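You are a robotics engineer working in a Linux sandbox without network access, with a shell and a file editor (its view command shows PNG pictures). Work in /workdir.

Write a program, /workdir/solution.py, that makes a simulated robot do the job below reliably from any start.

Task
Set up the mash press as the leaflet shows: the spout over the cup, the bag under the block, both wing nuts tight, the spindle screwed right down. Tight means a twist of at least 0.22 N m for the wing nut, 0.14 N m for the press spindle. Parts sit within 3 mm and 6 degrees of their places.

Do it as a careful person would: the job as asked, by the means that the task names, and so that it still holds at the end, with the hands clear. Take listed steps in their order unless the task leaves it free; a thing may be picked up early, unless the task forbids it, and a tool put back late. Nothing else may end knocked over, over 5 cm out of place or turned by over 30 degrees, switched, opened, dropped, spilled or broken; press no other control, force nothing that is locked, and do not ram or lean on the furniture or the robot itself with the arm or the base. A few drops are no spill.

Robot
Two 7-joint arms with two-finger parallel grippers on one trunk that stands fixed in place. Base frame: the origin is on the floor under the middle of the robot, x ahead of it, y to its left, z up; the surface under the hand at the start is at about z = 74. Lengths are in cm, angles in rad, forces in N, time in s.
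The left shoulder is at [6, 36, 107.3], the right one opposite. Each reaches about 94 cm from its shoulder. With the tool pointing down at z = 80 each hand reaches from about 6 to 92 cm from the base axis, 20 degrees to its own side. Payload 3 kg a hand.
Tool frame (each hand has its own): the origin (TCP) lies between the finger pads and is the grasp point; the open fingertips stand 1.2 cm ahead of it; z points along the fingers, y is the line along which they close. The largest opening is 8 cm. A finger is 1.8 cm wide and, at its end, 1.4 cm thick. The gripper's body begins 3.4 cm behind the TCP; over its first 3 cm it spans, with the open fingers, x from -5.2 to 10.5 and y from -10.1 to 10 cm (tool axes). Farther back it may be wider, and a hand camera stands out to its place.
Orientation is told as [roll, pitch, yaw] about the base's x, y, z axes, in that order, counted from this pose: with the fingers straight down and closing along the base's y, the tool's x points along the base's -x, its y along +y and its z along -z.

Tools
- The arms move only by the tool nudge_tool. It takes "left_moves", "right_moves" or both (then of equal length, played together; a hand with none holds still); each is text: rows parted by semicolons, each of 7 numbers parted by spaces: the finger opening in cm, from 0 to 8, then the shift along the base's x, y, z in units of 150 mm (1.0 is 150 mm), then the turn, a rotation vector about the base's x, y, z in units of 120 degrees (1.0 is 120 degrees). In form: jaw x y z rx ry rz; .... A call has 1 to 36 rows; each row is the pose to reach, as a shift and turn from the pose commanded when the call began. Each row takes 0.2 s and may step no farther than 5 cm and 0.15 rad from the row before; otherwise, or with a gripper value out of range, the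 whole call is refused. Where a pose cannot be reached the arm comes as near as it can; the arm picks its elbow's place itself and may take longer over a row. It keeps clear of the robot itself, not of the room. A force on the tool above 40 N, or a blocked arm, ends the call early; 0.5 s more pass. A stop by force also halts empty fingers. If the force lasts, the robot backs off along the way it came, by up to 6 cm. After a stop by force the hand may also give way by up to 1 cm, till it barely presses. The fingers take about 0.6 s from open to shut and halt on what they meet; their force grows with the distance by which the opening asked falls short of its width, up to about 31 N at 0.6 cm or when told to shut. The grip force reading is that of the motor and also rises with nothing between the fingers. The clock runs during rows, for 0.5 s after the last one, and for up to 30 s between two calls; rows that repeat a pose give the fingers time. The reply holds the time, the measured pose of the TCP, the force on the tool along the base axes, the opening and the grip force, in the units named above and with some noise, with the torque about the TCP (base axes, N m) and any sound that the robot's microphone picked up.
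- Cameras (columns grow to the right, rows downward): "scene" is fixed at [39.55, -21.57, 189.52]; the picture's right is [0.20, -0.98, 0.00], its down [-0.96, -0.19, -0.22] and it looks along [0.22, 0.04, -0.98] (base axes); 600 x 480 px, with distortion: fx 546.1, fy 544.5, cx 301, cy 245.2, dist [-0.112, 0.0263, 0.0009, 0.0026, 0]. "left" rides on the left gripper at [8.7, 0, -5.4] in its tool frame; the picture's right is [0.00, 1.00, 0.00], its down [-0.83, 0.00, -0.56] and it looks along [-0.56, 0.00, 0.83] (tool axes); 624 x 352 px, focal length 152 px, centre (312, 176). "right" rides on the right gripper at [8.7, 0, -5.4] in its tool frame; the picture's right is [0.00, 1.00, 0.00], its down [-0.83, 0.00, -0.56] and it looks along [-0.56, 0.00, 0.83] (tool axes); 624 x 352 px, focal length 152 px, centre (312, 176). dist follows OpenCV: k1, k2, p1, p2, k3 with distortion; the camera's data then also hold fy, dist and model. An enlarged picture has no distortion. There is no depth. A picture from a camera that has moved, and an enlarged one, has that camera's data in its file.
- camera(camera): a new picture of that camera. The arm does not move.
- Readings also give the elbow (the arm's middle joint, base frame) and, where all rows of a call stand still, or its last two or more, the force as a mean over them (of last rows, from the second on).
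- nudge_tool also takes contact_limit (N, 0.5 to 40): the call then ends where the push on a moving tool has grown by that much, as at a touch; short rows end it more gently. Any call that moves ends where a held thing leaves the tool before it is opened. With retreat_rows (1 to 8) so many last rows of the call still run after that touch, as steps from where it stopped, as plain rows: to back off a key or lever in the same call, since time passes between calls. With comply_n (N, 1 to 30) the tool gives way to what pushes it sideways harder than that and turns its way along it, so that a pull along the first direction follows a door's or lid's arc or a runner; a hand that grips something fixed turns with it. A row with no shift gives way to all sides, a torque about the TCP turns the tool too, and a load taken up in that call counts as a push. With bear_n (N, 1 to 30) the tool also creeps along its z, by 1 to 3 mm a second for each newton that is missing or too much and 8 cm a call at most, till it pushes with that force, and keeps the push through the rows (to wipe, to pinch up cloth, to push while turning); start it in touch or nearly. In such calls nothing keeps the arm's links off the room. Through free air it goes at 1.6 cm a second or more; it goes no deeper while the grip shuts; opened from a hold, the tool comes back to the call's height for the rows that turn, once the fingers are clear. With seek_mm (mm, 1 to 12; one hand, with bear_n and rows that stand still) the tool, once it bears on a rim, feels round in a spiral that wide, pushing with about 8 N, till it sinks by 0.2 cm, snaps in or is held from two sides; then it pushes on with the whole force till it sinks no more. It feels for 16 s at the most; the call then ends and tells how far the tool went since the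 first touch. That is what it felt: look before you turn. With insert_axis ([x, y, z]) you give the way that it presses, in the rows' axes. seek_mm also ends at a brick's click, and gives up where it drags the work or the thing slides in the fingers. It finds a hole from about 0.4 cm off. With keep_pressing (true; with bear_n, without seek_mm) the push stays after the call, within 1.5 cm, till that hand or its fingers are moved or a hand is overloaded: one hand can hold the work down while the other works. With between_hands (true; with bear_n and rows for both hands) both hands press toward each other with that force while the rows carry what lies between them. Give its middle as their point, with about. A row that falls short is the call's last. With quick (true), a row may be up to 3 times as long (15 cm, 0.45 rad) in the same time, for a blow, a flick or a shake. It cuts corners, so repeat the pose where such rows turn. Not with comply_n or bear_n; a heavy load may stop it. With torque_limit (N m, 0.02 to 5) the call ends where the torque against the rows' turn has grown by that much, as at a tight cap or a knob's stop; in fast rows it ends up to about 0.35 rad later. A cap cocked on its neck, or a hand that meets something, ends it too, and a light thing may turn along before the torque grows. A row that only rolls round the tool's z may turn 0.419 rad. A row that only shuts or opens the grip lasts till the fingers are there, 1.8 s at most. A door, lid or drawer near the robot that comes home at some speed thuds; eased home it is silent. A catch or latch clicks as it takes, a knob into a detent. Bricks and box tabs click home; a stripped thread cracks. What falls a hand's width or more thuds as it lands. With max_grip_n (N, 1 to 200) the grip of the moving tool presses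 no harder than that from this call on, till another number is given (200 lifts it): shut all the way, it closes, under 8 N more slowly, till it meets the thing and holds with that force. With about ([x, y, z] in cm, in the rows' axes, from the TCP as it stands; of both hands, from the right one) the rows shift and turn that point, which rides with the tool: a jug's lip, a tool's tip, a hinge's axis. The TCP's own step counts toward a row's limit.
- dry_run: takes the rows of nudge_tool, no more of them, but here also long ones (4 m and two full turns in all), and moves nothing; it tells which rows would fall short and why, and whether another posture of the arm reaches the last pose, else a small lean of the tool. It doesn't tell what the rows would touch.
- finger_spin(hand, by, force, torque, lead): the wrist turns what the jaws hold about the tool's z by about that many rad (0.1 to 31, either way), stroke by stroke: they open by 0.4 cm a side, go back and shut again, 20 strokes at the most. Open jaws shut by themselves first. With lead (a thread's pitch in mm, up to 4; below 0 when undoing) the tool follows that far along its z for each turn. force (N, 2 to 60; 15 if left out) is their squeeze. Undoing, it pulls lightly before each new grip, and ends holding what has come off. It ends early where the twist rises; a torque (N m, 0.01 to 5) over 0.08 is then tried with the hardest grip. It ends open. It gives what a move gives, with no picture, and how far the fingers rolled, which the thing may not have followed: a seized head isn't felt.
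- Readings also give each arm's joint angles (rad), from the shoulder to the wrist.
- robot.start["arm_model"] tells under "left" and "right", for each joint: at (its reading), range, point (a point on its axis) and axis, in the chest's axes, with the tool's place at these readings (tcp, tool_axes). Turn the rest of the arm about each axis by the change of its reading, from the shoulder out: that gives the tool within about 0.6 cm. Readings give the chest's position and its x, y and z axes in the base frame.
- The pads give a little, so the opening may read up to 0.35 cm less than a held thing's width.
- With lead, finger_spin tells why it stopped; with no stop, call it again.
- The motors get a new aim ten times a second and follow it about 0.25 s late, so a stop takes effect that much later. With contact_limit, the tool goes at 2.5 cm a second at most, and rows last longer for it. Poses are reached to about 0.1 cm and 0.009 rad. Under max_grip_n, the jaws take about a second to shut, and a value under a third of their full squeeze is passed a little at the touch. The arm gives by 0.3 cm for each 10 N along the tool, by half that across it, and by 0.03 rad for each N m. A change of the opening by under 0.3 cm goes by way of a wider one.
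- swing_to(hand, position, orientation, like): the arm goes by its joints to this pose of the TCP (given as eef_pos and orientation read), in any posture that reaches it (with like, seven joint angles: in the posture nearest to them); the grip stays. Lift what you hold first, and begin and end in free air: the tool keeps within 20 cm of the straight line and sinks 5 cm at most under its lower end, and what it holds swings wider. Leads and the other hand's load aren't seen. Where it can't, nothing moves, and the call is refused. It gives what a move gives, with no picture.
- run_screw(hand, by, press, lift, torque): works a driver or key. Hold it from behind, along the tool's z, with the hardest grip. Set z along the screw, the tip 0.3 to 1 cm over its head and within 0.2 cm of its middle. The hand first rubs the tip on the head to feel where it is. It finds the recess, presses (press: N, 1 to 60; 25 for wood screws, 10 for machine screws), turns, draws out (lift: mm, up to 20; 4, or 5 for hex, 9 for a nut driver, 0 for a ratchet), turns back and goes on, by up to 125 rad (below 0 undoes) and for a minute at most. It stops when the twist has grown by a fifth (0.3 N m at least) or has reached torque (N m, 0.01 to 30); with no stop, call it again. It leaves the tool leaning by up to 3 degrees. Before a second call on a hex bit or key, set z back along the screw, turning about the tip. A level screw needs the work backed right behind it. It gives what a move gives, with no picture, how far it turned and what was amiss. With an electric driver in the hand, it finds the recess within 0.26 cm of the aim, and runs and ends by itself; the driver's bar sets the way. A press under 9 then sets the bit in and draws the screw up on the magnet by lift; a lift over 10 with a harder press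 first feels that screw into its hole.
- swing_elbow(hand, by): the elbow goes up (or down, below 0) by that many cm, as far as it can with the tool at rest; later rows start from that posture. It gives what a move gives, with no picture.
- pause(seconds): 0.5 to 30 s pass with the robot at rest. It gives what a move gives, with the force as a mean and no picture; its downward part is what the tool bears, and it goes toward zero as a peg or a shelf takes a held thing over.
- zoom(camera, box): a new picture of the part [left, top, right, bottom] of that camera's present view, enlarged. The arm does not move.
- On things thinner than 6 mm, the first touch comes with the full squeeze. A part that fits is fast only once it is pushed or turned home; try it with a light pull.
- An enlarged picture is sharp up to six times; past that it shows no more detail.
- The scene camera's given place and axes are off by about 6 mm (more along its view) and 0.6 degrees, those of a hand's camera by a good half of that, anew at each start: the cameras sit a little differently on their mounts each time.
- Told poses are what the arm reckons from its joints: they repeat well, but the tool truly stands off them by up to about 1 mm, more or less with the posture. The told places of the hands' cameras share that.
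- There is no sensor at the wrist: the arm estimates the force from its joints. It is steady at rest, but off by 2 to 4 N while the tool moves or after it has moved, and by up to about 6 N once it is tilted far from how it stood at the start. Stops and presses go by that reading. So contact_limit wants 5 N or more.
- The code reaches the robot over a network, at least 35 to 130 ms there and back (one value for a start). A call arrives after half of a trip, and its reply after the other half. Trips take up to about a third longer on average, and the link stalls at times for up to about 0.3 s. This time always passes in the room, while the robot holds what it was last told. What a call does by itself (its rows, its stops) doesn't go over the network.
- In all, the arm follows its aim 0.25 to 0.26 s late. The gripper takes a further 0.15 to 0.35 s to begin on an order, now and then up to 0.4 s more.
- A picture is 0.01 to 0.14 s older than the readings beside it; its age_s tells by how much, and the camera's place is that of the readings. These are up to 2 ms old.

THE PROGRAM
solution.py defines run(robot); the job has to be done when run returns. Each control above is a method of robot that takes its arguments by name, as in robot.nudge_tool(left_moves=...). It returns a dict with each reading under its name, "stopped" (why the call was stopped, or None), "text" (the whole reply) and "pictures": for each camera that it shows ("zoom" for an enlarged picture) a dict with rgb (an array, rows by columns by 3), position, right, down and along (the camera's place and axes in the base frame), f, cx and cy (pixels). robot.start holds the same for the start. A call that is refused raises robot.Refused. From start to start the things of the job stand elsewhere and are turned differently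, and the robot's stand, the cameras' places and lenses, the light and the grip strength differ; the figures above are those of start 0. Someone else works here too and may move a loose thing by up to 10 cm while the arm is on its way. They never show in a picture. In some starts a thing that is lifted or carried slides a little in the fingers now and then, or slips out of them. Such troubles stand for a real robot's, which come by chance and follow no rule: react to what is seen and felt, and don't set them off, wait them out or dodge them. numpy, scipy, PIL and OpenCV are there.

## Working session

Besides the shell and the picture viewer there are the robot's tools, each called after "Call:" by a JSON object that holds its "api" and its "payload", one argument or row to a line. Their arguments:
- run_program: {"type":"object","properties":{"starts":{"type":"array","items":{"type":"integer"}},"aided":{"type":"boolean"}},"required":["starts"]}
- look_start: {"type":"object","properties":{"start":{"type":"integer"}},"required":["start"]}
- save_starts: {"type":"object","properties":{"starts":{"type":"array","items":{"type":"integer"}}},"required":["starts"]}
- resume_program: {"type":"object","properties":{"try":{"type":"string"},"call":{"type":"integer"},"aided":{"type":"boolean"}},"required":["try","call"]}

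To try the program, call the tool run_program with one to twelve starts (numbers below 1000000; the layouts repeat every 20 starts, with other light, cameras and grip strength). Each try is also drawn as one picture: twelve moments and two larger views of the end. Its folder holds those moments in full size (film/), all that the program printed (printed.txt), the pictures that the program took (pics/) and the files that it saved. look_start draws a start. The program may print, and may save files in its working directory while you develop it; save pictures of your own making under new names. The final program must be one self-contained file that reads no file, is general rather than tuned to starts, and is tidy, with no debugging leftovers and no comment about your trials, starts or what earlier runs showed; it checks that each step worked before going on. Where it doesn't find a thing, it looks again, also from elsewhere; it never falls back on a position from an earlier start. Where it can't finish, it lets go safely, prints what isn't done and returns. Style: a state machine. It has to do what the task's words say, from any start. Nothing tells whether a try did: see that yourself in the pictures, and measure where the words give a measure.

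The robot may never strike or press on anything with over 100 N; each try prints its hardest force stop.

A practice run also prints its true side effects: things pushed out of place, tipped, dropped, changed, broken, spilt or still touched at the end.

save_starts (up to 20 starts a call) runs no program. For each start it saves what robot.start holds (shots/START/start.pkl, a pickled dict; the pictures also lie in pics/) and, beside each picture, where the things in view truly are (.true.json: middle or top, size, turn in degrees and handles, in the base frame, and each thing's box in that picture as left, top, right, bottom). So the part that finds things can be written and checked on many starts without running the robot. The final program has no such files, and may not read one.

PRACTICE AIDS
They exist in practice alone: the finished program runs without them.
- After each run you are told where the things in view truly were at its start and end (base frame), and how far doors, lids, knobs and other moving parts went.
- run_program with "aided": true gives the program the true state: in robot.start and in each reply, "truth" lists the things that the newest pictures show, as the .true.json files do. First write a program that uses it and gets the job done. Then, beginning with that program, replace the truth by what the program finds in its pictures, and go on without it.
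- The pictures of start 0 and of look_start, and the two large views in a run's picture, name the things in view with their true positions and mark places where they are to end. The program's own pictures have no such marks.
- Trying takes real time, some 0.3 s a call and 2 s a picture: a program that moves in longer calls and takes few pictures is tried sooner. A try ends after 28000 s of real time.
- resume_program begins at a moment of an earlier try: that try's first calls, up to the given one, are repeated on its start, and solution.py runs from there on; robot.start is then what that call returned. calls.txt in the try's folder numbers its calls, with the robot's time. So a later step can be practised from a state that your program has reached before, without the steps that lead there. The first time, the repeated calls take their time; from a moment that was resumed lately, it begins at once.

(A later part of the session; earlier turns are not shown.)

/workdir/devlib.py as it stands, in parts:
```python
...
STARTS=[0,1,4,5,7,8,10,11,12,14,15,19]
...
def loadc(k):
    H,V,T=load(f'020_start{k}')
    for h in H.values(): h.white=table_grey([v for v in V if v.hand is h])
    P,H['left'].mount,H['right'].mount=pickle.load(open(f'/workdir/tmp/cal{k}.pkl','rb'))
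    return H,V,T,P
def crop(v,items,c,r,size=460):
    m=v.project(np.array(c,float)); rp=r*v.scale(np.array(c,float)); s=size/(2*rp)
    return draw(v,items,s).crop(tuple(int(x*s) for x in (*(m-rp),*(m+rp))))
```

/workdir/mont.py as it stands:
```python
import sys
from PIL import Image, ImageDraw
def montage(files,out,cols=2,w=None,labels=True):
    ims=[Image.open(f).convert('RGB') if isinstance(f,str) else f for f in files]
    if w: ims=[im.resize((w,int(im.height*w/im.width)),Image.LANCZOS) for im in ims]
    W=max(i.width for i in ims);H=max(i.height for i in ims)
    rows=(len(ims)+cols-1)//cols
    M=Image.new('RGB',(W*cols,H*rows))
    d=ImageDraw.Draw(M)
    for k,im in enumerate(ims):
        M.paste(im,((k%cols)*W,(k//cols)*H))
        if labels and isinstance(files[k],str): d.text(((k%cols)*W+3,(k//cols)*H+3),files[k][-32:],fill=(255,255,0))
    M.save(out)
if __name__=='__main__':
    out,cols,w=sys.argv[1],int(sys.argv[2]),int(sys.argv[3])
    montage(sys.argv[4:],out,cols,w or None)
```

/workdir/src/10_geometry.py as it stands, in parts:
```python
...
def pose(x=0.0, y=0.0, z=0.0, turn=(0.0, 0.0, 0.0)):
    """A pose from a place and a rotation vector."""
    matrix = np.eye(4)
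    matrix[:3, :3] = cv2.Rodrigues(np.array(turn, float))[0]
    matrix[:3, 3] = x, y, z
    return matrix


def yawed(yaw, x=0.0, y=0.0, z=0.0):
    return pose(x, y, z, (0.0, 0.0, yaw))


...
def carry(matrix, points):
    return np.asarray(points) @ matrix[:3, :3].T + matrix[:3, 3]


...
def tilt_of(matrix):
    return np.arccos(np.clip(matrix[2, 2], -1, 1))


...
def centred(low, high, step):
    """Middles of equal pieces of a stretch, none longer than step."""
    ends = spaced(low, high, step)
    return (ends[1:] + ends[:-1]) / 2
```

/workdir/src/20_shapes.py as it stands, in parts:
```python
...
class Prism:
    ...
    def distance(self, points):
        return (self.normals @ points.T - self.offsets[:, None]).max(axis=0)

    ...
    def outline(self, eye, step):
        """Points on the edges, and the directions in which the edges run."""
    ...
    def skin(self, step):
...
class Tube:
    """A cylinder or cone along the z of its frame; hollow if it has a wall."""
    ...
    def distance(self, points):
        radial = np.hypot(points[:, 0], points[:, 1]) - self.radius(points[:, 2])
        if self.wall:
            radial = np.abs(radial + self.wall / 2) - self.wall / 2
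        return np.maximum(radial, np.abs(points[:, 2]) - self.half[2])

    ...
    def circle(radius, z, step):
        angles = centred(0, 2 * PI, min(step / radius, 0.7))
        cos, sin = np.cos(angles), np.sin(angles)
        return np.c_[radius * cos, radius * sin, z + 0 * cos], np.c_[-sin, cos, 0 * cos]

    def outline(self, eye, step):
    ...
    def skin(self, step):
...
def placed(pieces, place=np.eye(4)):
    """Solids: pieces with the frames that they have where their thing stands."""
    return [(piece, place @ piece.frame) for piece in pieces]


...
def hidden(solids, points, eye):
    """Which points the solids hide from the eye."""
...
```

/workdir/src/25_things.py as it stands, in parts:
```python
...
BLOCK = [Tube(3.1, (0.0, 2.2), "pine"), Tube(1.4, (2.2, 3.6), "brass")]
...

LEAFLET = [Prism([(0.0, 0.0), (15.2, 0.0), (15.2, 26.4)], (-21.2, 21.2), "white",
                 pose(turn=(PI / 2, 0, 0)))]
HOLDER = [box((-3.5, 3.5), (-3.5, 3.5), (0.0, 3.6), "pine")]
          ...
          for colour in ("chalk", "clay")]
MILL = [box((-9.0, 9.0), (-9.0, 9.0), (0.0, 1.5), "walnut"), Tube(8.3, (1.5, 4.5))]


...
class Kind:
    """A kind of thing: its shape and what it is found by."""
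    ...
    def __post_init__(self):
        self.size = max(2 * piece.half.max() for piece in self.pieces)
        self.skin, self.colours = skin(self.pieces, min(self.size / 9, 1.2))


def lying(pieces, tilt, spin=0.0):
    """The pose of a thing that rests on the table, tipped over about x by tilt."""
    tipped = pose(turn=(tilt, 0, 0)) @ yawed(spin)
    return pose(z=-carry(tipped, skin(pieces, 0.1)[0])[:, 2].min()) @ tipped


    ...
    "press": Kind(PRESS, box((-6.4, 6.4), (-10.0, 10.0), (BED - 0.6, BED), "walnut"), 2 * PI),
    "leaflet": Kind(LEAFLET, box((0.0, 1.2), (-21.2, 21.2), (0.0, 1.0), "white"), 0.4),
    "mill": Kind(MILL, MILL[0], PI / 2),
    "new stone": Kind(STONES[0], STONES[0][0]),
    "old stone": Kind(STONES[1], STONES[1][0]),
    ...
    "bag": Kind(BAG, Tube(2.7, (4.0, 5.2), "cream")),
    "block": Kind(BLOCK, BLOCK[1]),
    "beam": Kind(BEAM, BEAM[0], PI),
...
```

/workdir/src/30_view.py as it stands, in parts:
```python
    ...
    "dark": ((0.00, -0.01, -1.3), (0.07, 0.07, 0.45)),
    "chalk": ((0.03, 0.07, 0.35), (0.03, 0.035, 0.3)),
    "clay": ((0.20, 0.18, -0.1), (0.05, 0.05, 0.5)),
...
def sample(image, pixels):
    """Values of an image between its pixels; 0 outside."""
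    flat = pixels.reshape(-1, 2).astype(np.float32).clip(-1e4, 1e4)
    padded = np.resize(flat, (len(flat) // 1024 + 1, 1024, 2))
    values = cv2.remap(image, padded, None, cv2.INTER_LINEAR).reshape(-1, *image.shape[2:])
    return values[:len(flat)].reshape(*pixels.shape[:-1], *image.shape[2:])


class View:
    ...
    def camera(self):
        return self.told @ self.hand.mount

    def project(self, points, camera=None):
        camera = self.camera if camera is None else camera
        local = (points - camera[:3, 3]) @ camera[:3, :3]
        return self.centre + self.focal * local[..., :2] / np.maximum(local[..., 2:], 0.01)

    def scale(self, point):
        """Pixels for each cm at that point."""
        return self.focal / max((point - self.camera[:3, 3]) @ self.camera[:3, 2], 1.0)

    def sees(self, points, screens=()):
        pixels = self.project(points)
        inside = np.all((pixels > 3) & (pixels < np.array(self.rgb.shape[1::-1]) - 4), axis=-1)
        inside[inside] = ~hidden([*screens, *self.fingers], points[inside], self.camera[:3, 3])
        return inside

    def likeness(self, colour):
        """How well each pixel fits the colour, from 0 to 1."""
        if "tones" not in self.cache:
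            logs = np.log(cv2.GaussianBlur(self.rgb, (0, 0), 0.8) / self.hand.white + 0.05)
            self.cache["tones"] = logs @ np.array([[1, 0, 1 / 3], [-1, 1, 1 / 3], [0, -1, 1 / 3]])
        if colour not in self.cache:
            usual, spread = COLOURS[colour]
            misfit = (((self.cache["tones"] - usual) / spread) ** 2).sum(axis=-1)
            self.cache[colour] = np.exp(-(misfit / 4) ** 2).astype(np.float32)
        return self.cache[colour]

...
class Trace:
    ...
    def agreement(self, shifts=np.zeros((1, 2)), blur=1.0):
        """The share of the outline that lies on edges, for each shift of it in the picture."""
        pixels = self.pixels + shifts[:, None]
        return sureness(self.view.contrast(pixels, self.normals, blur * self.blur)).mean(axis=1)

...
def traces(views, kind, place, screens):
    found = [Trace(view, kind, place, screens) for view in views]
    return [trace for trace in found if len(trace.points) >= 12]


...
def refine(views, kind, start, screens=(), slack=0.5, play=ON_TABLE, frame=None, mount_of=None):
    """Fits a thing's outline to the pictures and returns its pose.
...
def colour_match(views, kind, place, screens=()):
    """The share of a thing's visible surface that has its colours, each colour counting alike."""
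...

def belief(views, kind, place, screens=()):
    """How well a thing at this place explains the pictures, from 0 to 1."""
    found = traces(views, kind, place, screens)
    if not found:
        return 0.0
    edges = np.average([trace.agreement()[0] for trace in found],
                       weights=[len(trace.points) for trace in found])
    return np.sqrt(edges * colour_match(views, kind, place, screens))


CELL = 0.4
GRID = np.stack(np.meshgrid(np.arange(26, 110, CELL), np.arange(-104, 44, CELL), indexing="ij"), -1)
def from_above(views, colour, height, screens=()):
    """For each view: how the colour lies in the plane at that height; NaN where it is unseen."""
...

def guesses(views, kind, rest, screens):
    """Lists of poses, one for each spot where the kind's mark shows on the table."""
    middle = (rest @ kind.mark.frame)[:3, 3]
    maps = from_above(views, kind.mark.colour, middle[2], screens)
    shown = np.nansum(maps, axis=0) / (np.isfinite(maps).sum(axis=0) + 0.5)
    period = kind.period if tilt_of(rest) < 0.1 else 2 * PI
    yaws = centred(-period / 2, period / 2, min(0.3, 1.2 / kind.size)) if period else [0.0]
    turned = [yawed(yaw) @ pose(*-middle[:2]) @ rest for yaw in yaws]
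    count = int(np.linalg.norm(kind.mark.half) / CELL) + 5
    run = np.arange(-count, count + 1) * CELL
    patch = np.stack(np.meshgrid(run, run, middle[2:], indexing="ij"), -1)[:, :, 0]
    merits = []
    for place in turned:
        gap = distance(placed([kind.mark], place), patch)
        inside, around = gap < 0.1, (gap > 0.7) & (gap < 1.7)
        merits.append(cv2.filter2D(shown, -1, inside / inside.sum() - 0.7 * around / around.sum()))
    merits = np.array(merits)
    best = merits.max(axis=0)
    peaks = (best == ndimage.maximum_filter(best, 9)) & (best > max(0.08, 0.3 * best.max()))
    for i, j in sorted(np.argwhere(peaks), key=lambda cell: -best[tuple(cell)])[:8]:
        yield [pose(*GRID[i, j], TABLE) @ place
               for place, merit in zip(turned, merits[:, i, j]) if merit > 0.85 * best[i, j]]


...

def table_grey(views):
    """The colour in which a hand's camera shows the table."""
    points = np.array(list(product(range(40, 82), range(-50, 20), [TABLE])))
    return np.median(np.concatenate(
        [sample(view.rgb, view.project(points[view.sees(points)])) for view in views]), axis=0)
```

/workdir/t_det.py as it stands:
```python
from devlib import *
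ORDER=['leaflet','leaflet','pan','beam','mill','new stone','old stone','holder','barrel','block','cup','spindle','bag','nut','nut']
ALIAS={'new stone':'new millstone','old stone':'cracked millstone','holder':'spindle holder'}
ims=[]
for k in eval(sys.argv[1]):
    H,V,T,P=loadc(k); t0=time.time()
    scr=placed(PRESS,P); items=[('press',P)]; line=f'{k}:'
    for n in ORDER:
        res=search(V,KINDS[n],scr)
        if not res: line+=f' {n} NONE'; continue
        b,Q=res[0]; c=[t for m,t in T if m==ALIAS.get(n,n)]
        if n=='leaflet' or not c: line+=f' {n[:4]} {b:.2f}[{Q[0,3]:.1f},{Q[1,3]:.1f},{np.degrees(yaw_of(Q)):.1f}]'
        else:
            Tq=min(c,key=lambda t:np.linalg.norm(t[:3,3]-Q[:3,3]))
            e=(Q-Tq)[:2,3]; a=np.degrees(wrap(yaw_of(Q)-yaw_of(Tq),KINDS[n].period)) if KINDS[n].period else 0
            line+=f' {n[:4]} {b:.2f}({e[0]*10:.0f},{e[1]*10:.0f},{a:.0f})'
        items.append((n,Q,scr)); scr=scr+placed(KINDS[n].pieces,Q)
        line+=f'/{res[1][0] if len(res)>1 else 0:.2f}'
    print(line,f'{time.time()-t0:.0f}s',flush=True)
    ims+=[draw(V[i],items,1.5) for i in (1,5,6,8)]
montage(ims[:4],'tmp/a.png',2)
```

```bash
cd /workdir && cat > t_tone.py <<'EOF'
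from devlib import *
for k in STARTS:
    H,V,T,P=loadc(k); line=f'{k}:'
    def tones(pts,scr=()):
        out=[]
        for v in V:
            v.likeness('white'); s=v.sees(pts,scr)
            if s.sum()>10: out.append(np.median(sample(v.cache['tones'].astype(np.float32),v.project(pts[s])),axis=0))
        out=np.array(out); return ' '.join(f'{a:.2f}..{b:.2f}' for a,b in zip(*np.percentile(out,[10,90],axis=0)))
    scr=placed(PRESS,P)
    Q=[t for n,t in T if n=='new millstone'][0]; line+=' stone '+tones(carry(Q,Tube.circle(4.2,0.1,.3)[0]),scr)
    Q=max((t for n,t in T if n=='leaflet'),key=lambda t:t[1,3]); line+=' | paper '+tones(carry(Q@yawed(PI/2),np.array([[-9.2,y,-12.7] for y in np.arange(-20,20,.5)])),scr)
    line+=' | table '+tones(carry(Q@yawed(PI/2),np.array([[-11,y,-13.3] for y in np.arange(-20,20,.5)])),scr)
    print(line)
H,V,T,P=loadc(15); H2,V2,T2,P2=loadc(12)
montage([Image.fromarray(v.rgb.astype(np.uint8)) for v in (V[4],V[5],V[8],V2[4],V2[7],V2[9])],'tmp/a.png',3)
EOF
python3 t_tone.py
```

```text
0: stone 0.03..0.04 0.05..0.07 0.32..0.48 | paper 0.00..0.01 -0.02..0.02 0.32..0.55 | table -0.02..-0.02 -0.04..-0.01 -0.09..0.08
1: stone 0.06..0.06 0.10..0.11 0.40..0.49 | paper 0.00..0.01 -0.01..0.02 0.39..0.56 | table -0.02..-0.01 -0.02..0.00 -0.22..0.01
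4: stone 0.04..0.04 0.07..0.09 0.25..0.35 | paper 0.00..0.01 -0.01..0.01 0.37..0.49 | table -0.02..-0.01 -0.02..-0.01 -0.07..0.04
5: stone 0.03..0.04 0.05..0.06 0.35..0.45 | paper -0.00..0.00 -0.02..0.01 0.40..0.49 | table -0.02..-0.02 -0.03..-0.01 0.00..0.12
7: stone 0.04..0.05 0.06..0.09 0.29..0.49 | paper 0.02..0.03 -0.01..0.02 0.23..0.48 | table -0.01..0.00 -0.02..0.00 -0.30..-0.02
8: stone 0.03..0.03 0.05..0.07 0.37..0.53 | paper -0.00..0.01 -0.02..0.01 0.30..0.53 | table -0.02..-0.01 -0.03..-0.00 -0.23..0.02
10: stone 0.04..0.04 0.04..0.05 0.41..0.52 | paper -0.00..0.01 -0.02..0.03 0.37..0.53 | table -0.02..-0.01 -0.04..-0.01 -0.05..0.04
11: stone 0.03..0.04 0.07..0.09 0.23..0.36 | paper -0.01..0.01 -0.01..0.03 0.28..0.43 | table -0.02..-0.01 -0.03..-0.00 -0.15..0.03
12: stone 0.05..0.05 0.07..0.09 0.28..0.44 | paper 0.02..0.02 0.01..0.04 0.27..0.40 | table -0.01..-0.01 -0.02..0.01 -0.10..0.02
14: stone 0.05..0.05 0.07..0.08 0.30..0.45 | paper 0.02..0.03 0.01..0.02 0.26..0.43 | table -0.01..-0.01 -0.02..-0.00 -0.21..-0.02
15: stone 0.03..0.03 0.06..0.08 0.36..0.47 | paper -0.01..-0.01 -0.01..0.01 0.33..0.48 | table -0.04..-0.03 -0.04..-0.02 -0.10..0.02
19: stone 0.05..0.05 0.07..0.08 0.25..0.44 | paper 0.01..0.03 0.00..0.02 0.26..0.39 | table -0.02..-0.01 -0.02..-0.01 -0.12..0.03
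```

View /workdir/tmp/a.png

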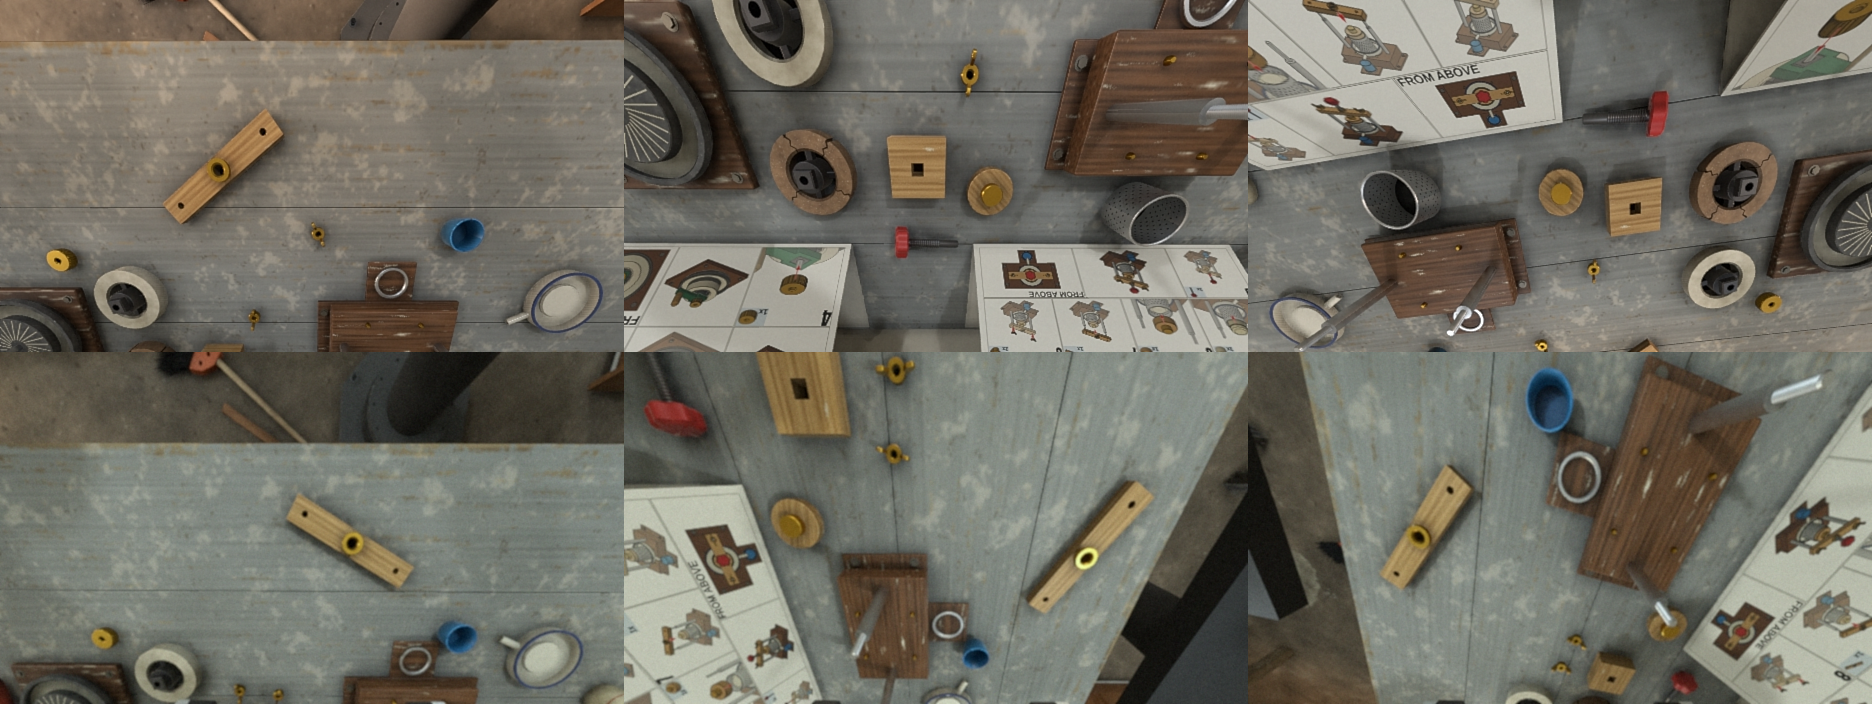

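```bash
cd /workdir && python3 - <<'EOF'
s=open('src/25_things.py').read()
s=s.replace('(-21.2, 21.2), "white",\n','(-21.0, 21.0), "paper",\n').replace('(-21.2, 21.2), (0.0, 1.0), "white")','(-21.0, 21.0), (0.0, 1.0), "paper")')
s=s.replace('''        self.skin, self.colours = skin(self.pieces, min(self.size / 9, 1.2))
''','''        self.skin, self.colours = skin(self.pieces, min(self.size / 9, 1.2))
        self.marked = [self.mark, *(piece for piece in self.pieces if piece.colour == self.mark.colour)]
        step = max(self.size / 14, 0.25)
        runs = map(spaced, self.skin.min(axis=0) - 1, self.skin.max(axis=0) + 1, [step] * 3)
        around = np.array(list(product(*runs)))
        gaps = distance(placed(self.marked), around)
        self.halo = around[(gaps > 0.35) & (gaps < 0.35 + step)]
''')
open('src/25_things.py','w').write(s)
s=open('src/30_view.py').read()
s=s.replace('''"chalk": ((0.03, 0.07, 0.35), (0.03, 0.035, 0.3)),''','''"paper": ((0.01, 0.005, 0.42), (0.04, 0.04, 0.14)),
    "chalk": ((0.04, 0.075, 0.38), (0.035, 0.04, 0.17)),''')
a=s.index('def belief'); b=s.index('CELL = ')
s=s[:a]+'''def spill(views, kind, place, screens):
    """How much of a thing's marking colour shows just outside its outline."""
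    points, values = carry(place, kind.halo), [0.0]
    for view in views:
        eye = view.camera[:3, 3]
        beside = ~hidden(placed(kind.marked, place), eye + 4 * (points - eye), eye)
        pixels = view.project(points[beside & view.sees(points, screens)])
        values.extend(sample(view.likeness(kind.mark.colour), pixels))
    return np.mean(values)


def edge_match(views, kind, place, screens, slack=0.0):
    """The share of a thing's outline that lies on edges, if it may be off by slack cm."""
    shares, counts = [0.0], [1]
    for trace in traces(views, kind, place, screens):
        run = np.unique(np.linspace(-slack, slack, 5)) * trace.scale
        shares.append(trace.agreement(np.array(list(product(run, run)))).max())
        counts.append(len(trace.points))
    return np.average(shares, weights=counts)


def belief(views, kind, place, screens=()):
    """How well a thing at this place explains the pictures, from 0 to 1."""
    scene = views, kind, place, screens
    return np.sqrt(edge_match(*scene) * colour_match(*scene)) * (1 - spill(*scene))


'''+s[b:]
a=s.index('def guesses'); b=s.index('def table_grey')
s=s[:a]+'''def turns(kind, rest):
    """The poses that a thing can have when it rests so with its mark over the origin."""
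    middle = (rest @ kind.mark.frame)[:3, 3]
    period = kind.period if tilt_of(rest) < 0.1 else 2 * PI
    yaws = centred(-period / 2, period / 2, min(0.2, 1.2 / kind.size)) if period else [0.0]
    return [yawed(yaw) @ pose(*-middle[:2]) @ rest for yaw in yaws]


def guesses(views, kind, rest, screens):
    """Lists of poses, one for each spot where the kind's mark shows on the table."""
    height = (rest @ kind.mark.frame)[2, 3]
    maps = from_above(views, kind.mark.colour, height, screens)
    shown = (np.nansum(maps, axis=0) + 0.03) / (np.isfinite(maps).sum(axis=0) + 0.3)
    count = int(np.linalg.norm(kind.mark.half) / CELL) + 5
    run = np.arange(-count, count + 1) * CELL
    patch = np.stack(np.meshgrid(run, run, [height], indexing="ij"), -1)[:, :, 0]
    places, merits = turns(kind, rest), []
    for place in places:
        gap = distance(placed([kind.mark], place), patch)
        inside, around = gap < 0.1, (gap > 0.7) & (gap < 1.7)
        merits.append(cv2.filter2D(shown, -1, inside / inside.sum() - 0.7 * around / around.sum()))
    merits = np.array(merits)
    best = merits.max(axis=0)
    peaks = (best == ndimage.maximum_filter(best, count)) & (best > max(0.08, 0.3 * best.max()))
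    for i, j in sorted(np.argwhere(peaks), key=lambda cell: -best[tuple(cell)])[:6]:
        yield [pose(*GRID[i, j], TABLE) @ place
               for place, merit in zip(places, merits[:, i, j]) if merit > 0.8 * best[i, j]]


def search(views, kind, screens=(), rests=None):
    """Where such a thing may lie on the table: (belief, pose) pairs, the best first."""
    results = []
    for rest in kind.rests if rests is None else rests:
        for places in guesses(views, kind, rest, screens):
            spot = (places[0] @ kind.mark.frame)[:3, 3]
            near = sorted((view for view in views if view.sees(spot[None], screens)[0]),
                          key=lambda view: -view.scale(spot))[:4]
            if colour_match(near, kind, places[0], screens) < 0.15:
                continue
            for slack in (0.45, 0.0):
                place = max(places, key=lambda place: edge_match(near[:3], kind, place, (), slack)
                            * (colour_match(near[:3], kind, place) + 0.3))
                place = refine(near, kind, place, screens, slack * (1 + 0.1 * kind.size))
                shift = pose(*(place @ kind.mark.frame)[:2, 3] - (places[0] @ kind.mark.frame)[:2, 3])
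                places = [place] + [shift @ other for other in places]
            results.append((belief(near, kind, place, screens), place))
    return sorted(results, key=lambda result: -result[0])


'''+s[b:]
open('src/30_view.py','w').write(s)
EOF
export OMP_NUM_THREADS=1 OPENBLAS_NUM_THREADS=1; (python3 t_det.py "STARTS[6:]" > tmp/o2.txt 2>&1 &); python3 t_det.py "[4,0,1,5,7,8]"; sleep 12; cat tmp/o2.txt
```

```text
4: leaf 0.75[84.4,-17.6,-3.6]/0.42 leaf 0.42[85.0,-95.8,0.2]/0.24 pan 0.69(1,0,0)/0.00 beam 0.87(-0,1,0)/0.26 mill 0.26[26.6,38.3,19.9]/0.21 new  0.58(-1,1,0)/0.41 old  0.64(-1,1,0)/0.00 hold 0.80(-1,0,-0)/0.30 barr 0.79(-0,-0,0)/0.39 bloc 0.40(-1,-0,0)/0.31 cup 0.78(0,-1,0)/0.00 spin 0.74(3,-2,2)/0.00 bag 0.67(0,0,0)/0.53 nut 0.70(-1,1,-0)/0.69 nut 0.69(-1,0,-0)/0.45 18s
0: leaf 0.75[90.2,-14.2,-0.1]/0.62 leaf 0.62[90.1,-76.2,-0.1]/0.31 pan 0.65(1,0,0)/0.00 beam 0.88(1,-1,-0)/0.25 mill 0.31[70.3,43.2,0.2]/0.25 new  0.59(0,-1,0)/0.08 old  0.61(-0,-2,0)/0.19 hold 0.81(1,-2,-0)/0.28 barr 0.78(1,0,0)/0.44 bloc 0.39(0,-1,0)/0.27 cup 0.78(1,-2,0)/0.00 spin 0.70(-4,-6,4)/0.54 bag 0.71(1,1,0)/0.52 nut 0.69(1,-2,0)/0.66 nut 0.66(1,-2,0)/0.41 16s
1: leaf 0.50[83.1,-25.5,-0.6]/0.31 leaf 0.31[104.8,-88.2,0.1]/0.21 pan 0.73(-0,0,-0)/0.00 beam 0.85(-0,-0,-0)/0.27 mill 0.57[66.9,-80.4,-2.9]/0.24 new  0.55(-0,0,0)/0.15 old  0.63(-1,1,0)/0.15 hold 0.78(-1,0,0)/0.28 barr 0.78(-2,-0,0)/0.37 bloc 0.46(-1,-0,0)/0.31 cup 0.77(-1,-0,0)/0.00 spin 0.68(-3,0,1)/0.00 bag 0.67(-0,-1,0)/0.48 nut 0.69(0,-1,1)/0.65 nut 0.65(-1,0,0)/0.45 20s
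5: leaf 0.71[85.0,-81.4,-0.0]/0.66 leaf 0.66[85.4,-15.2,-1.7]/0.16 pan 0.70(0,-0,0)/0.00 beam 0.86(-0,-1,0)/0.28 mill 0.26[69.1,-66.6,-13.5]/0.20 new  0.60(-0,-2,0)/0.34 old  0.23(-167,439,0)/0.00 hold 0.80(0,-2,-0)/0.30 barr 0.82(-0,-0,0)/0.43 bloc 0.47(-1,-2,0)/0.29 cup 0.78(1,-1,0)/0.00 spin 0.74(4,1,-2)/0.00 bag 0.70(0,-2,0)/0.24 nut 0.70(-1,-2,-1)/0.70 nut 0.70(0,-1,-0)/0.43 20s
7: leaf 0.72[89.9,-14.0,0.1]/0.60 leaf 0.60[90.1,-76.1,0.0]/0.27 pan 0.72(1,0,-0)/0.00 beam 0.84(-1,-0,0)/0.24 mill 0.24[69.9,42.9,-0.1]/0.23 new  0.58(-1,-0,0)/0.07 old  0.59(0,-0,0)/0.18 hold 0.77(0,-0,0)/0.30 barr 0.75(-1,0,0)/0.48 bloc 0.41(-1,-0,0)/0.27 cup 0.75(-0,0,0)/0.00 spin 0.58(6,2,-4)/0.40 bag 0.65(-1,-1,0)/0.46 nut 0.67(-0,-0,1)/0.65 nut 0.65(-0,-0,-1)/0.37 20s
8: leaf 0.75[90.6,-15.1,0.8]/0.61 leaf 0.61[90.0,-76.0,0.4]/0.28 pan 0.72(0,0,0)/0.00 beam 0.82(0,-0,0)/0.24 mill 0.65[72.3,-75.6,-0.1]/0.26 new  0.58(0,0,0)/0.39 old  0.63(1,0,0)/0.16 hold 0.79(-0,1,-0)/0.32 barr 0.74(-1,-0,0)/0.49 bloc 0.36(0,0,0)/0.29 cup 0.75(1,0,0)/0.00 spin 0.64(-5,-6,-4)/0.41 bag 0.65(0,-0,0)/0.49 nut 0.66(0,1,0)/0.65 nut 0.66(0,0,0)/0.41 21s
10: leaf 0.79[89.5,-16.1,1.3]/0.58 leaf 0.58[90.0,-75.9,0.5]/0.32 pan 0.73(1,0,-0)/0.00 beam 0.83(-0,1,0)/0.23 mill 0.67[72.1,-75.5,0.1]/0.27 new  0.57(-0,1,0)/0.06 old  0.61(0,2,0)/0.18 hold 0.82(0,1,-0)/0.31 barr 0.80(-0,0,0)/0.47 bloc 0.39(-1,2,0)/0.29 cup 0.80(-1,1,0)/0.00 spin 0.61(-2,1,-0)/0.44 bag 0.65(0,0,0)/0.49 nut 0.67(-0,2,-0)/0.67 nut 0.67(-0,2,0)/0.41 19s
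11: leaf 0.71[84.9,-19.1,0.1]/0.42 leaf 0.42[85.0,-95.9,-0.0]/0.33 pan 0.73(0,0,-3)/0.00 beam 0.79(0,-1,0)/0.21 mill 0.22[53.8,37.7,2.7]/0.21 new  0.56(-1,-1,0)/0.36 old  0.64(-1,-0,0)/0.00 hold 0.81(-1,-1,-0)/0.35 barr 0.76(-1,-1,0)/0.42 bloc 0.40(-0,-1,0)/0.31 cup 0.77(0,-1,0)/0.00 spin 0.69(7,-18,19)/0.00 bag 0.66(-1,-1,0)/0.30 nut 0.68(-0,-0,0)/0.65 nut 0.65(-1,-1,0)/0.43 18s
12: leaf 0.69[90.1,-13.9,0.1]/0.41 leaf 0.58[90.2,-76.0,0.1]/0.41 pan 0.71(0,0,-0)/0.00 beam 0.83(1,0,-1)/0.25 mill 0.69[72.2,-75.7,0.1]/0.25 new  0.58(0,0,0)/0.39 old  0.62(-0,1,0)/0.16 hold 0.81(-0,0,-0)/0.33 barr 0.74(-0,1,0)/0.43 bloc 0.36(-0,-0,0)/0.27 cup 0.80(0,-1,0)/0.00 spin 0.68(-2,-2,-2)/0.49 bag 0.60(0,1,0)/0.44 nut 0.66(1,-0,-0)/0.65 nut 0.65(1,0,-0)/0.40 18s
14: leaf 0.75[94.6,-4.2,1.5]/0.58 leaf 0.58[95.1,-71.7,0.2]/0.19 pan 0.71(0,-0,-0)/0.00 beam 0.82(-0,1,-0)/0.21 mill 0.29[26.2,24.5,-0.3]/0.26 new  0.58(-1,1,0)/0.00 old  0.64(-2,0,0)/0.18 hold 0.77(-1,0,-0)/0.29 barr 0.71(-1,-1,0)/0.44 bloc 0.38(-2,0,0)/0.29 cup 0.77(0,1,0)/0.00 spin 0.68(-3,-5,-3)/0.30 bag 0.69(-0,-1,0)/0.54 nut 0.64(-1,0,0)/0.62 nut 0.62(-1,0,0)/0.39 23s
15: leaf 0.70[85.0,-19.0,-0.2]/0.69 leaf 0.69[85.1,-81.0,-0.0]/0.42 pan 0.71(1,2,-0)/0.00 beam 0.80(1,0,-0)/0.23 mill 0.24[69.4,-66.0,-15.1]/0.24 new  0.59(-0,1,0)/0.11 old  0.18(-461,1061,0)/0.17 hold 0.81(-0,1,-0)/0.28 barr 0.75(-0,0,0)/0.40 bloc 0.47(-1,0,0)/0.28 cup 0.75(1,1,0)/0.00 spin 0.74(2,1,-1)/0.00 bag 0.73(1,1,0)/0.26 nut 0.69(-0,0,-0)/0.67 nut 0.67(0,0,0)/0.33 22s
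19: leaf 0.73[89.9,-19.0,0.1]/0.47 leaf 0.47[90.4,-95.8,0.2]/0.29 pan 0.74(-0,-1,-0)/0.00 beam 0.87(1,-0,0)/0.25 mill 0.71[72.2,-80.7,0.0]/0.23 new  0.56(1,0,0)/0.39 old  0.66(0,1,0)/0.14 hold 0.80(1,0,0)/0.35 barr 0.69(0,-0,0)/0.42 bloc 0.42(-0,0,0)/0.31 cup 0.78(0,1,0)/0.00 spin 0.72(3,3,-2)/0.00 bag 0.64(-1,-1,0)/0.50 nut 0.67(1,0,-0)/0.63 nut 0.63(1,0,-1)/0.43 19s
```

```bash
cd /workdir && cat > t_map.py <<'EOF'
from devlib import *
ims=[]
for k in eval(sys.argv[1]):
    H,V,T,P=loadc(k)
    maps=from_above(V,'paper',0.5,placed(PRESS,P))
    shown = (np.nansum(maps, axis=0) + 0.03) / (np.isfinite(maps).sum(axis=0) + 0.3)
    ims+=[Image.fromarray((m[::-1,::-1]*255).astype(np.uint8)[:100]).resize((925,250)) for m in (shown,np.isfinite(maps).sum(0)/8)]
montage(ims,'tmp/a.png',2)
EOF
python3 t_map.py "[1,4,11,19]"
```

```text
(no output)
```

View /workdir/tmp/a.png

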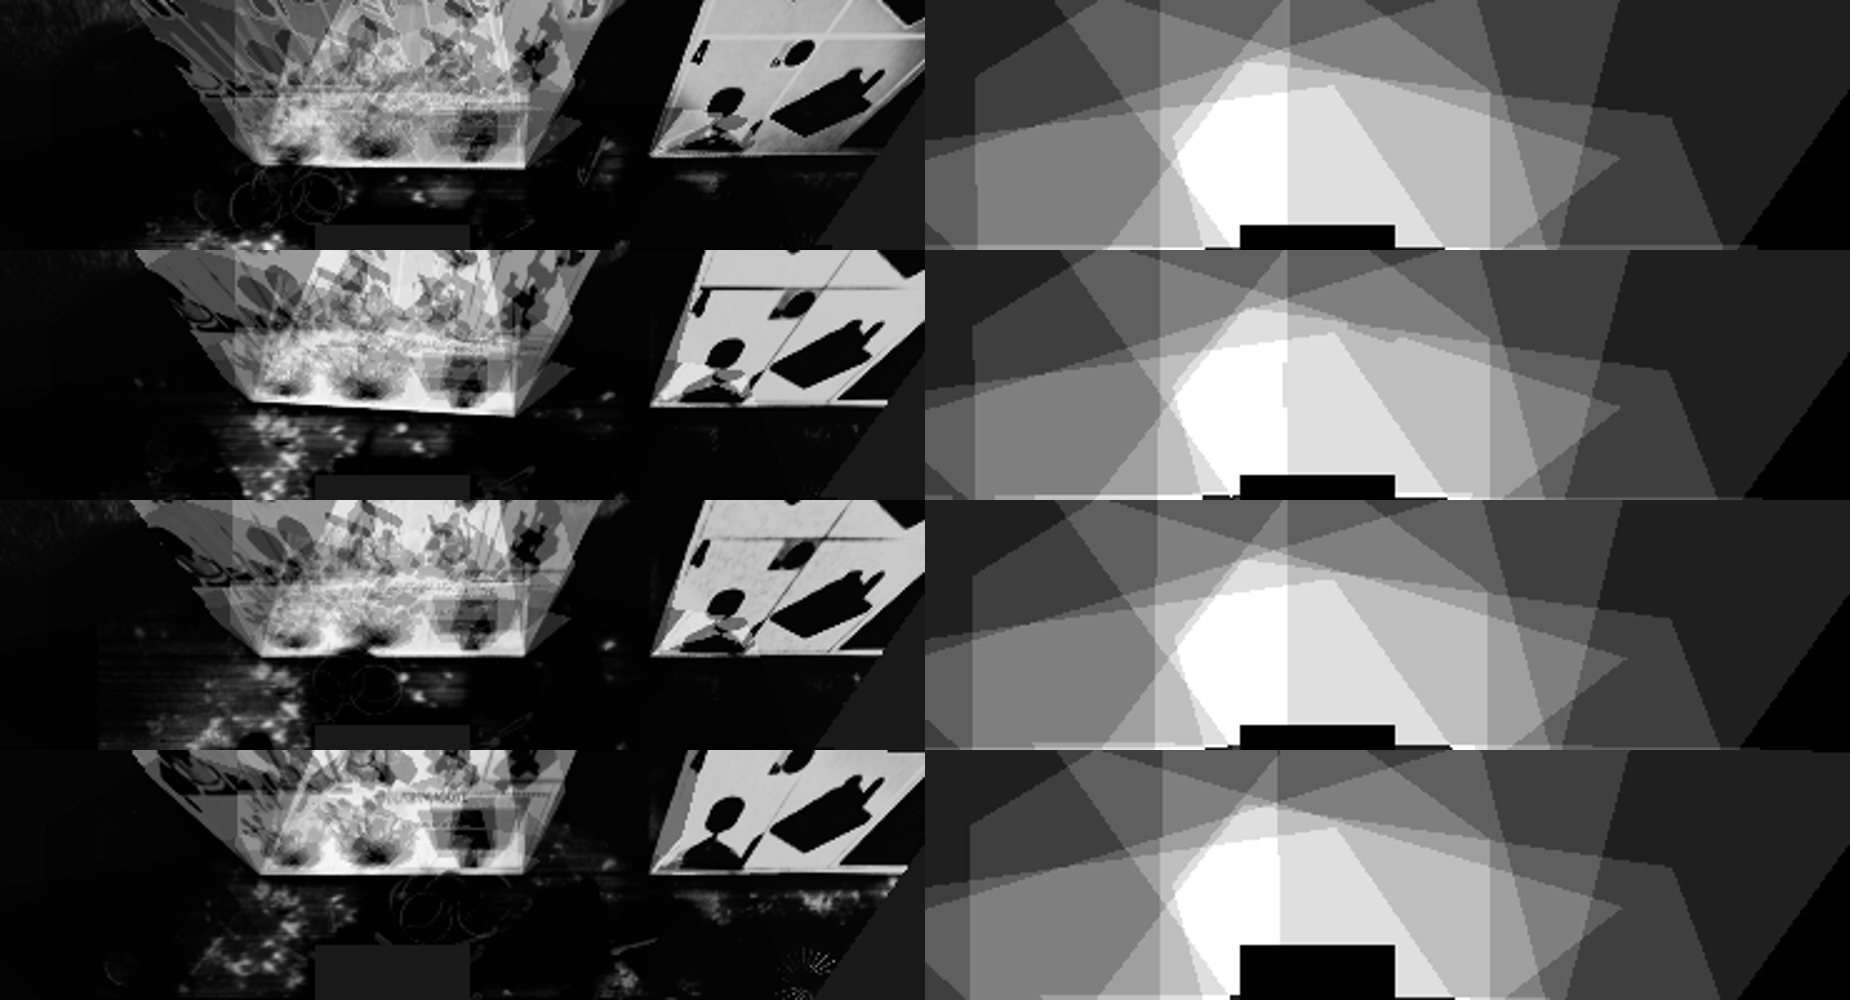

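```bash
cd /workdir && python3 - <<'EOF'
s=open('src/25_things.py').read()
s=s.replace('''MILL = [box((-9.0, 9.0), (-9.0, 9.0), (0.0, 1.5), "walnut"), Tube(8.3, (1.5, 4.5))]
''','').replace('''    "mill": Kind(MILL, MILL[0], PI / 2),
''','').replace('Kind(BLOCK, BLOCK[1])','Kind(BLOCK, Tube(3.1, (1.6, 2.2), "pine"))')
open('src/25_things.py','w').write(s)
s=open('src/30_view.py').read()
s=s.replace('''        gap = distance(placed([kind.mark], place), patch)
        inside, around = gap < 0.1, (gap > 0.7) & (gap < 1.7)
        merits.append(cv2.filter2D(shown, -1, inside / inside.sum() - 0.7 * around / around.sum()))
''','''        gap = distance(placed([kind.mark], place), patch)
        inside, around = gap < 0.1, (gap < 1.7) & (distance(placed(kind.marked, place), patch) > 0.7)
        kernel = inside / inside.sum() - 0.7 * around / around.sum()
        merits.append(cv2.filter2D(shown, -1, kernel, borderType=cv2.BORDER_CONSTANT))
''')
open('src/30_view.py','w').write(s)
EOF
sed -i "s/'mill',//" t_det.py
export OMP_NUM_THREADS=1 OPENBLAS_NUM_THREADS=1; (python3 t_det.py "STARTS[6:]" > tmp/o2.txt 2>&1 &); python3 t_det.py "[4,0,1,5,7,8]"; sleep 12; cat tmp/o2.txt
```

```text
4: leaf 0.75[84.4,-17.6,-3.6]/0.68 leaf 0.68[85.0,-81.1,0.0]/0.27 pan 0.69(1,0,0)/0.00 beam 0.87(-0,1,0)/0.26 new  0.58(-1,1,0)/0.41 old  0.64(-1,1,0)/0.00 hold 0.80(-1,0,-0)/0.30 barr 0.79(-0,-0,0)/0.39 bloc 0.85(-1,-0,0)/0.00 cup 0.78(0,-1,0)/0.00 spin 0.74(3,-2,2)/0.00 bag 0.67(0,0,0)/0.33 nut 0.70(-1,1,-0)/0.69 nut 0.69(-1,0,-0)/0.37 18s
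0: leaf 0.75[90.2,-14.2,-0.1]/0.62 leaf 0.62[90.1,-76.2,-0.1]/0.23 pan 0.65(1,0,0)/0.00 beam 0.88(1,-1,-0)/0.25 new  0.59(0,-1,0)/0.08 old  0.61(-0,-2,0)/0.20 hold 0.81(1,-2,-0)/0.28 barr 0.78(1,0,0)/0.44 bloc 0.84(0,-1,0)/0.15 cup 0.78(1,-2,0)/0.00 spin 0.70(-4,-6,4)/0.54 bag 0.70(1,1,0)/0.52 nut 0.69(1,-2,0)/0.66 nut 0.66(1,-2,0)/0.41 21s
1: leaf 0.68[83.1,-19.1,-0.7]/0.42 leaf 0.42[94.4,-84.1,2.6]/0.23 pan 0.73(-0,0,-0)/0.00 beam 0.85(-0,-0,-0)/0.27 new  0.55(-0,0,0)/0.26 old  0.63(-1,1,0)/0.15 hold 0.78(-1,0,0)/0.28 barr 0.78(-2,-0,0)/0.37 bloc 0.86(-1,-0,0)/0.16 cup 0.77(-1,-0,0)/0.00 spin 0.71(-3,-0,1)/0.00 bag 0.67(-0,-1,0)/0.48 nut 0.69(0,-1,1)/0.65 nut 0.65(-1,0,0)/0.39 25s
5: leaf 0.71[85.0,-81.4,-0.0]/0.66 leaf 0.66[85.4,-15.2,-1.7]/0.17 pan 0.70(0,-0,0)/0.00 beam 0.86(-0,-1,0)/0.28 new  0.58(-1,-2,0)/0.34 old  0.66(-0,-2,0)/0.00 hold 0.80(0,-2,-0)/0.30 barr 0.82(-0,-0,0)/0.43 bloc 0.86(-1,-2,0)/0.00 cup 0.78(1,-1,0)/0.00 spin 0.74(4,1,-2)/0.00 bag 0.70(0,-2,0)/0.23 nut 0.70(-1,-2,-1)/0.70 nut 0.70(0,-1,-0)/0.43 22s
7: leaf 0.68[89.9,-14.0,0.0]/0.60 leaf 0.60[90.1,-76.1,0.0]/0.28 pan 0.72(1,0,-0)/0.00 beam 0.84(-1,-0,0)/0.24 new  0.58(-1,-0,0)/0.09 old  0.59(0,-0,0)/0.00 hold 0.77(0,-0,0)/0.30 barr 0.75(-1,0,0)/0.48 bloc 0.82(-1,-0,0)/0.00 cup 0.75(-0,0,0)/0.00 spin 0.58(6,2,-4)/0.40 bag 0.65(-1,-1,0)/0.28 nut 0.67(-0,-0,1)/0.65 nut 0.65(-0,-0,-1)/0.37 19s
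8: leaf 0.75[90.6,-15.1,0.8]/0.61 leaf 0.61[90.0,-76.0,0.4]/0.27 pan 0.72(0,0,0)/0.00 beam 0.82(0,-0,0)/0.24 new  0.58(0,0,0)/0.39 old  0.63(1,0,0)/0.00 hold 0.79(-0,1,-0)/0.32 barr 0.74(-1,-0,0)/0.49 bloc 0.82(0,0,0)/0.00 cup 0.75(1,0,0)/0.00 spin 0.64(-5,-6,-4)/0.41 bag 0.65(0,-0,0)/0.25 nut 0.66(0,1,0)/0.65 nut 0.66(0,0,0)/0.41 19s
10: leaf 0.79[89.5,-16.1,1.3]/0.58 leaf 0.58[90.0,-75.9,0.5]/0.23 pan 0.73(1,0,-0)/0.00 beam 0.83(-0,1,0)/0.23 new  0.57(-0,1,0)/0.06 old  0.61(0,2,0)/0.00 hold 0.82(0,1,-0)/0.31 barr 0.80(-0,0,0)/0.47 bloc 0.83(-1,2,0)/0.00 cup 0.80(-1,1,0)/0.00 spin 0.61(-2,1,-0)/0.44 bag 0.65(0,0,0)/0.30 nut 0.67(-0,2,-0)/0.67 nut 0.67(-0,2,0)/0.41 18s
11: leaf 0.71[84.9,-19.1,0.1]/0.67 leaf 0.67[85.0,-81.2,0.1]/0.31 pan 0.73(0,0,-3)/0.00 beam 0.79(0,-1,0)/0.21 new  0.56(-1,-1,0)/0.36 old  0.64(-1,-0,0)/0.00 hold 0.81(-1,-1,-0)/0.35 barr 0.76(-1,-1,0)/0.42 bloc 0.84(-1,-1,0)/0.00 cup 0.77(0,-1,0)/0.00 spin 0.69(7,-18,19)/0.00 bag 0.66(-1,-1,0)/0.30 nut 0.68(-0,-0,0)/0.65 nut 0.65(-1,-1,0)/0.43 20s
12: leaf 0.69[90.1,-13.9,0.1]/0.58 leaf 0.58[90.2,-76.0,0.1]/0.26 pan 0.71(0,0,-0)/0.00 beam 0.83(1,0,-1)/0.25 new  0.58(0,0,0)/0.39 old  0.62(-0,1,0)/0.00 hold 0.81(-0,0,-0)/0.33 barr 0.74(-0,1,0)/0.43 bloc 0.82(-0,-0,0)/0.00 cup 0.80(0,-1,0)/0.00 spin 0.68(-2,-2,-2)/0.49 bag 0.60(0,1,0)/0.44 nut 0.66(1,-0,-0)/0.65 nut 0.65(1,0,-0)/0.40 22s
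14: leaf 0.74[94.6,-4.2,1.4]/0.58 leaf 0.58[95.1,-71.7,0.2]/0.19 pan 0.71(0,-0,-0)/0.00 beam 0.82(-0,1,-0)/0.21 new  0.58(-1,1,0)/0.00 old  0.64(-2,0,0)/0.18 hold 0.77(-1,0,-0)/0.29 barr 0.71(-1,-1,0)/0.44 bloc 0.81(-2,0,0)/0.17 cup 0.77(0,1,0)/0.00 spin 0.68(-3,-5,-3)/0.30 bag 0.69(-0,-1,0)/0.54 nut 0.64(-1,0,0)/0.62 nut 0.62(-1,0,0)/0.39 22s
15: leaf 0.70[85.0,-19.0,-0.2]/0.69 leaf 0.69[85.1,-81.0,-0.0]/0.27 pan 0.71(1,2,-0)/0.00 beam 0.80(1,0,-0)/0.23 new  0.58(-0,1,0)/0.12 old  0.66(-1,1,0)/0.17 hold 0.81(-0,1,-0)/0.28 barr 0.75(-0,0,0)/0.40 bloc 0.87(-1,0,0)/0.14 cup 0.75(1,1,0)/0.00 spin 0.74(2,1,-1)/0.00 bag 0.73(1,1,0)/0.14 nut 0.69(-0,0,-0)/0.67 nut 0.67(0,0,0)/0.44 22s
19: leaf 0.73[89.9,-19.0,0.1]/0.66 leaf 0.66[90.3,-81.1,0.3]/0.40 pan 0.74(-0,-1,-0)/0.00 beam 0.87(1,-0,0)/0.25 new  0.56(1,0,0)/0.39 old  0.66(0,1,0)/0.00 hold 0.80(1,0,0)/0.35 barr 0.69(0,-0,0)/0.42 bloc 0.85(-0,0,0)/0.00 cup 0.78(0,1,0)/0.00 spin 0.72(3,3,-2)/0.00 bag 0.64(-1,-1,0)/0.50 nut 0.67(1,0,-0)/0.63 nut 0.63(1,0,-1)/0.42 18s
```

```bash
cd /workdir && python3 - <<'EOF'
s=open('src/30_view.py').read()
s=s.replace('''            self.cache["tones"] = logs @ np.array([[1, 0, 1 / 3], [-1, 1, 1 / 3], [0, -1, 1 / 3]])
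''','''            tones = logs @ np.array([[1, 0, 1 / 3], [-1, 1, 1 / 3], [0, -1, 1 / 3]])
            self.cache["tones"] = np.minimum(tones, (9.0, 9.0, 0.45))
''')
open('src/30_view.py','w').write(s)
EOF
cat > t_sp.py <<'EOF'
from devlib import *
ims=[]
for k in (11,7,0):
    H,V,T,P=loadc(k); Q=search(V,KINDS['spindle'],placed(PRESS,P))[0][1]; Tq=[t for n,t in T if n=='spindle'][0]
    c=carry(Tq,[0,0,5]); near=sorted((v for v in V if v.sees(c[None])[0]),key=lambda v:-v.scale(c))[:4]
    for v in near:
        ims.append(crop(v,[('spindle',Q)],c,7,400)); v.likeness('red')
        pts=carry(Tq,[[0,0,z] for z in (1,2,4,5,6,7)]); print(k,sample(v.cache['tones'].astype(np.float32),v.project(pts))[:,2])
montage(ims,'tmp/a.png',4)
EOF
python3 t_sp.py
```

```text
11 [-0.4  -0.49 -0.74 -0.46 -0.61 -0.76]
11 [-0.77 -0.9  -0.77 -0.59 -0.38 -0.4 ]
11 [-0.56 -0.57 -0.7  -0.36 -0.34 -0.57]
11 [-0.55 -0.68 -0.88 -0.72 -0.71 -0.59]
7 [ 0.17  0.18 -0.34 -0.41 -0.33  0.  ]
7 [-0.14 -0.21 -0.35 -0.32 -0.3  -0.36]
7 [-0.    0.1  -0.35 -0.45 -0.57 -0.53]
7 [-0.35 -0.31 -0.82 -0.72 -0.81 -0.98]
0 [-0.14 -0.22 -0.38 -0.37 -0.44 -0.34]
0 [ 0.07  0.02 -0.42 -0.4  -0.35 -0.35]
0 [-0.28 -0.39 -0.34 -0.32 -0.25 -0.24]
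0 [-0.06 -0.08 -0.52 -0.46 -0.44 -0.47]
```

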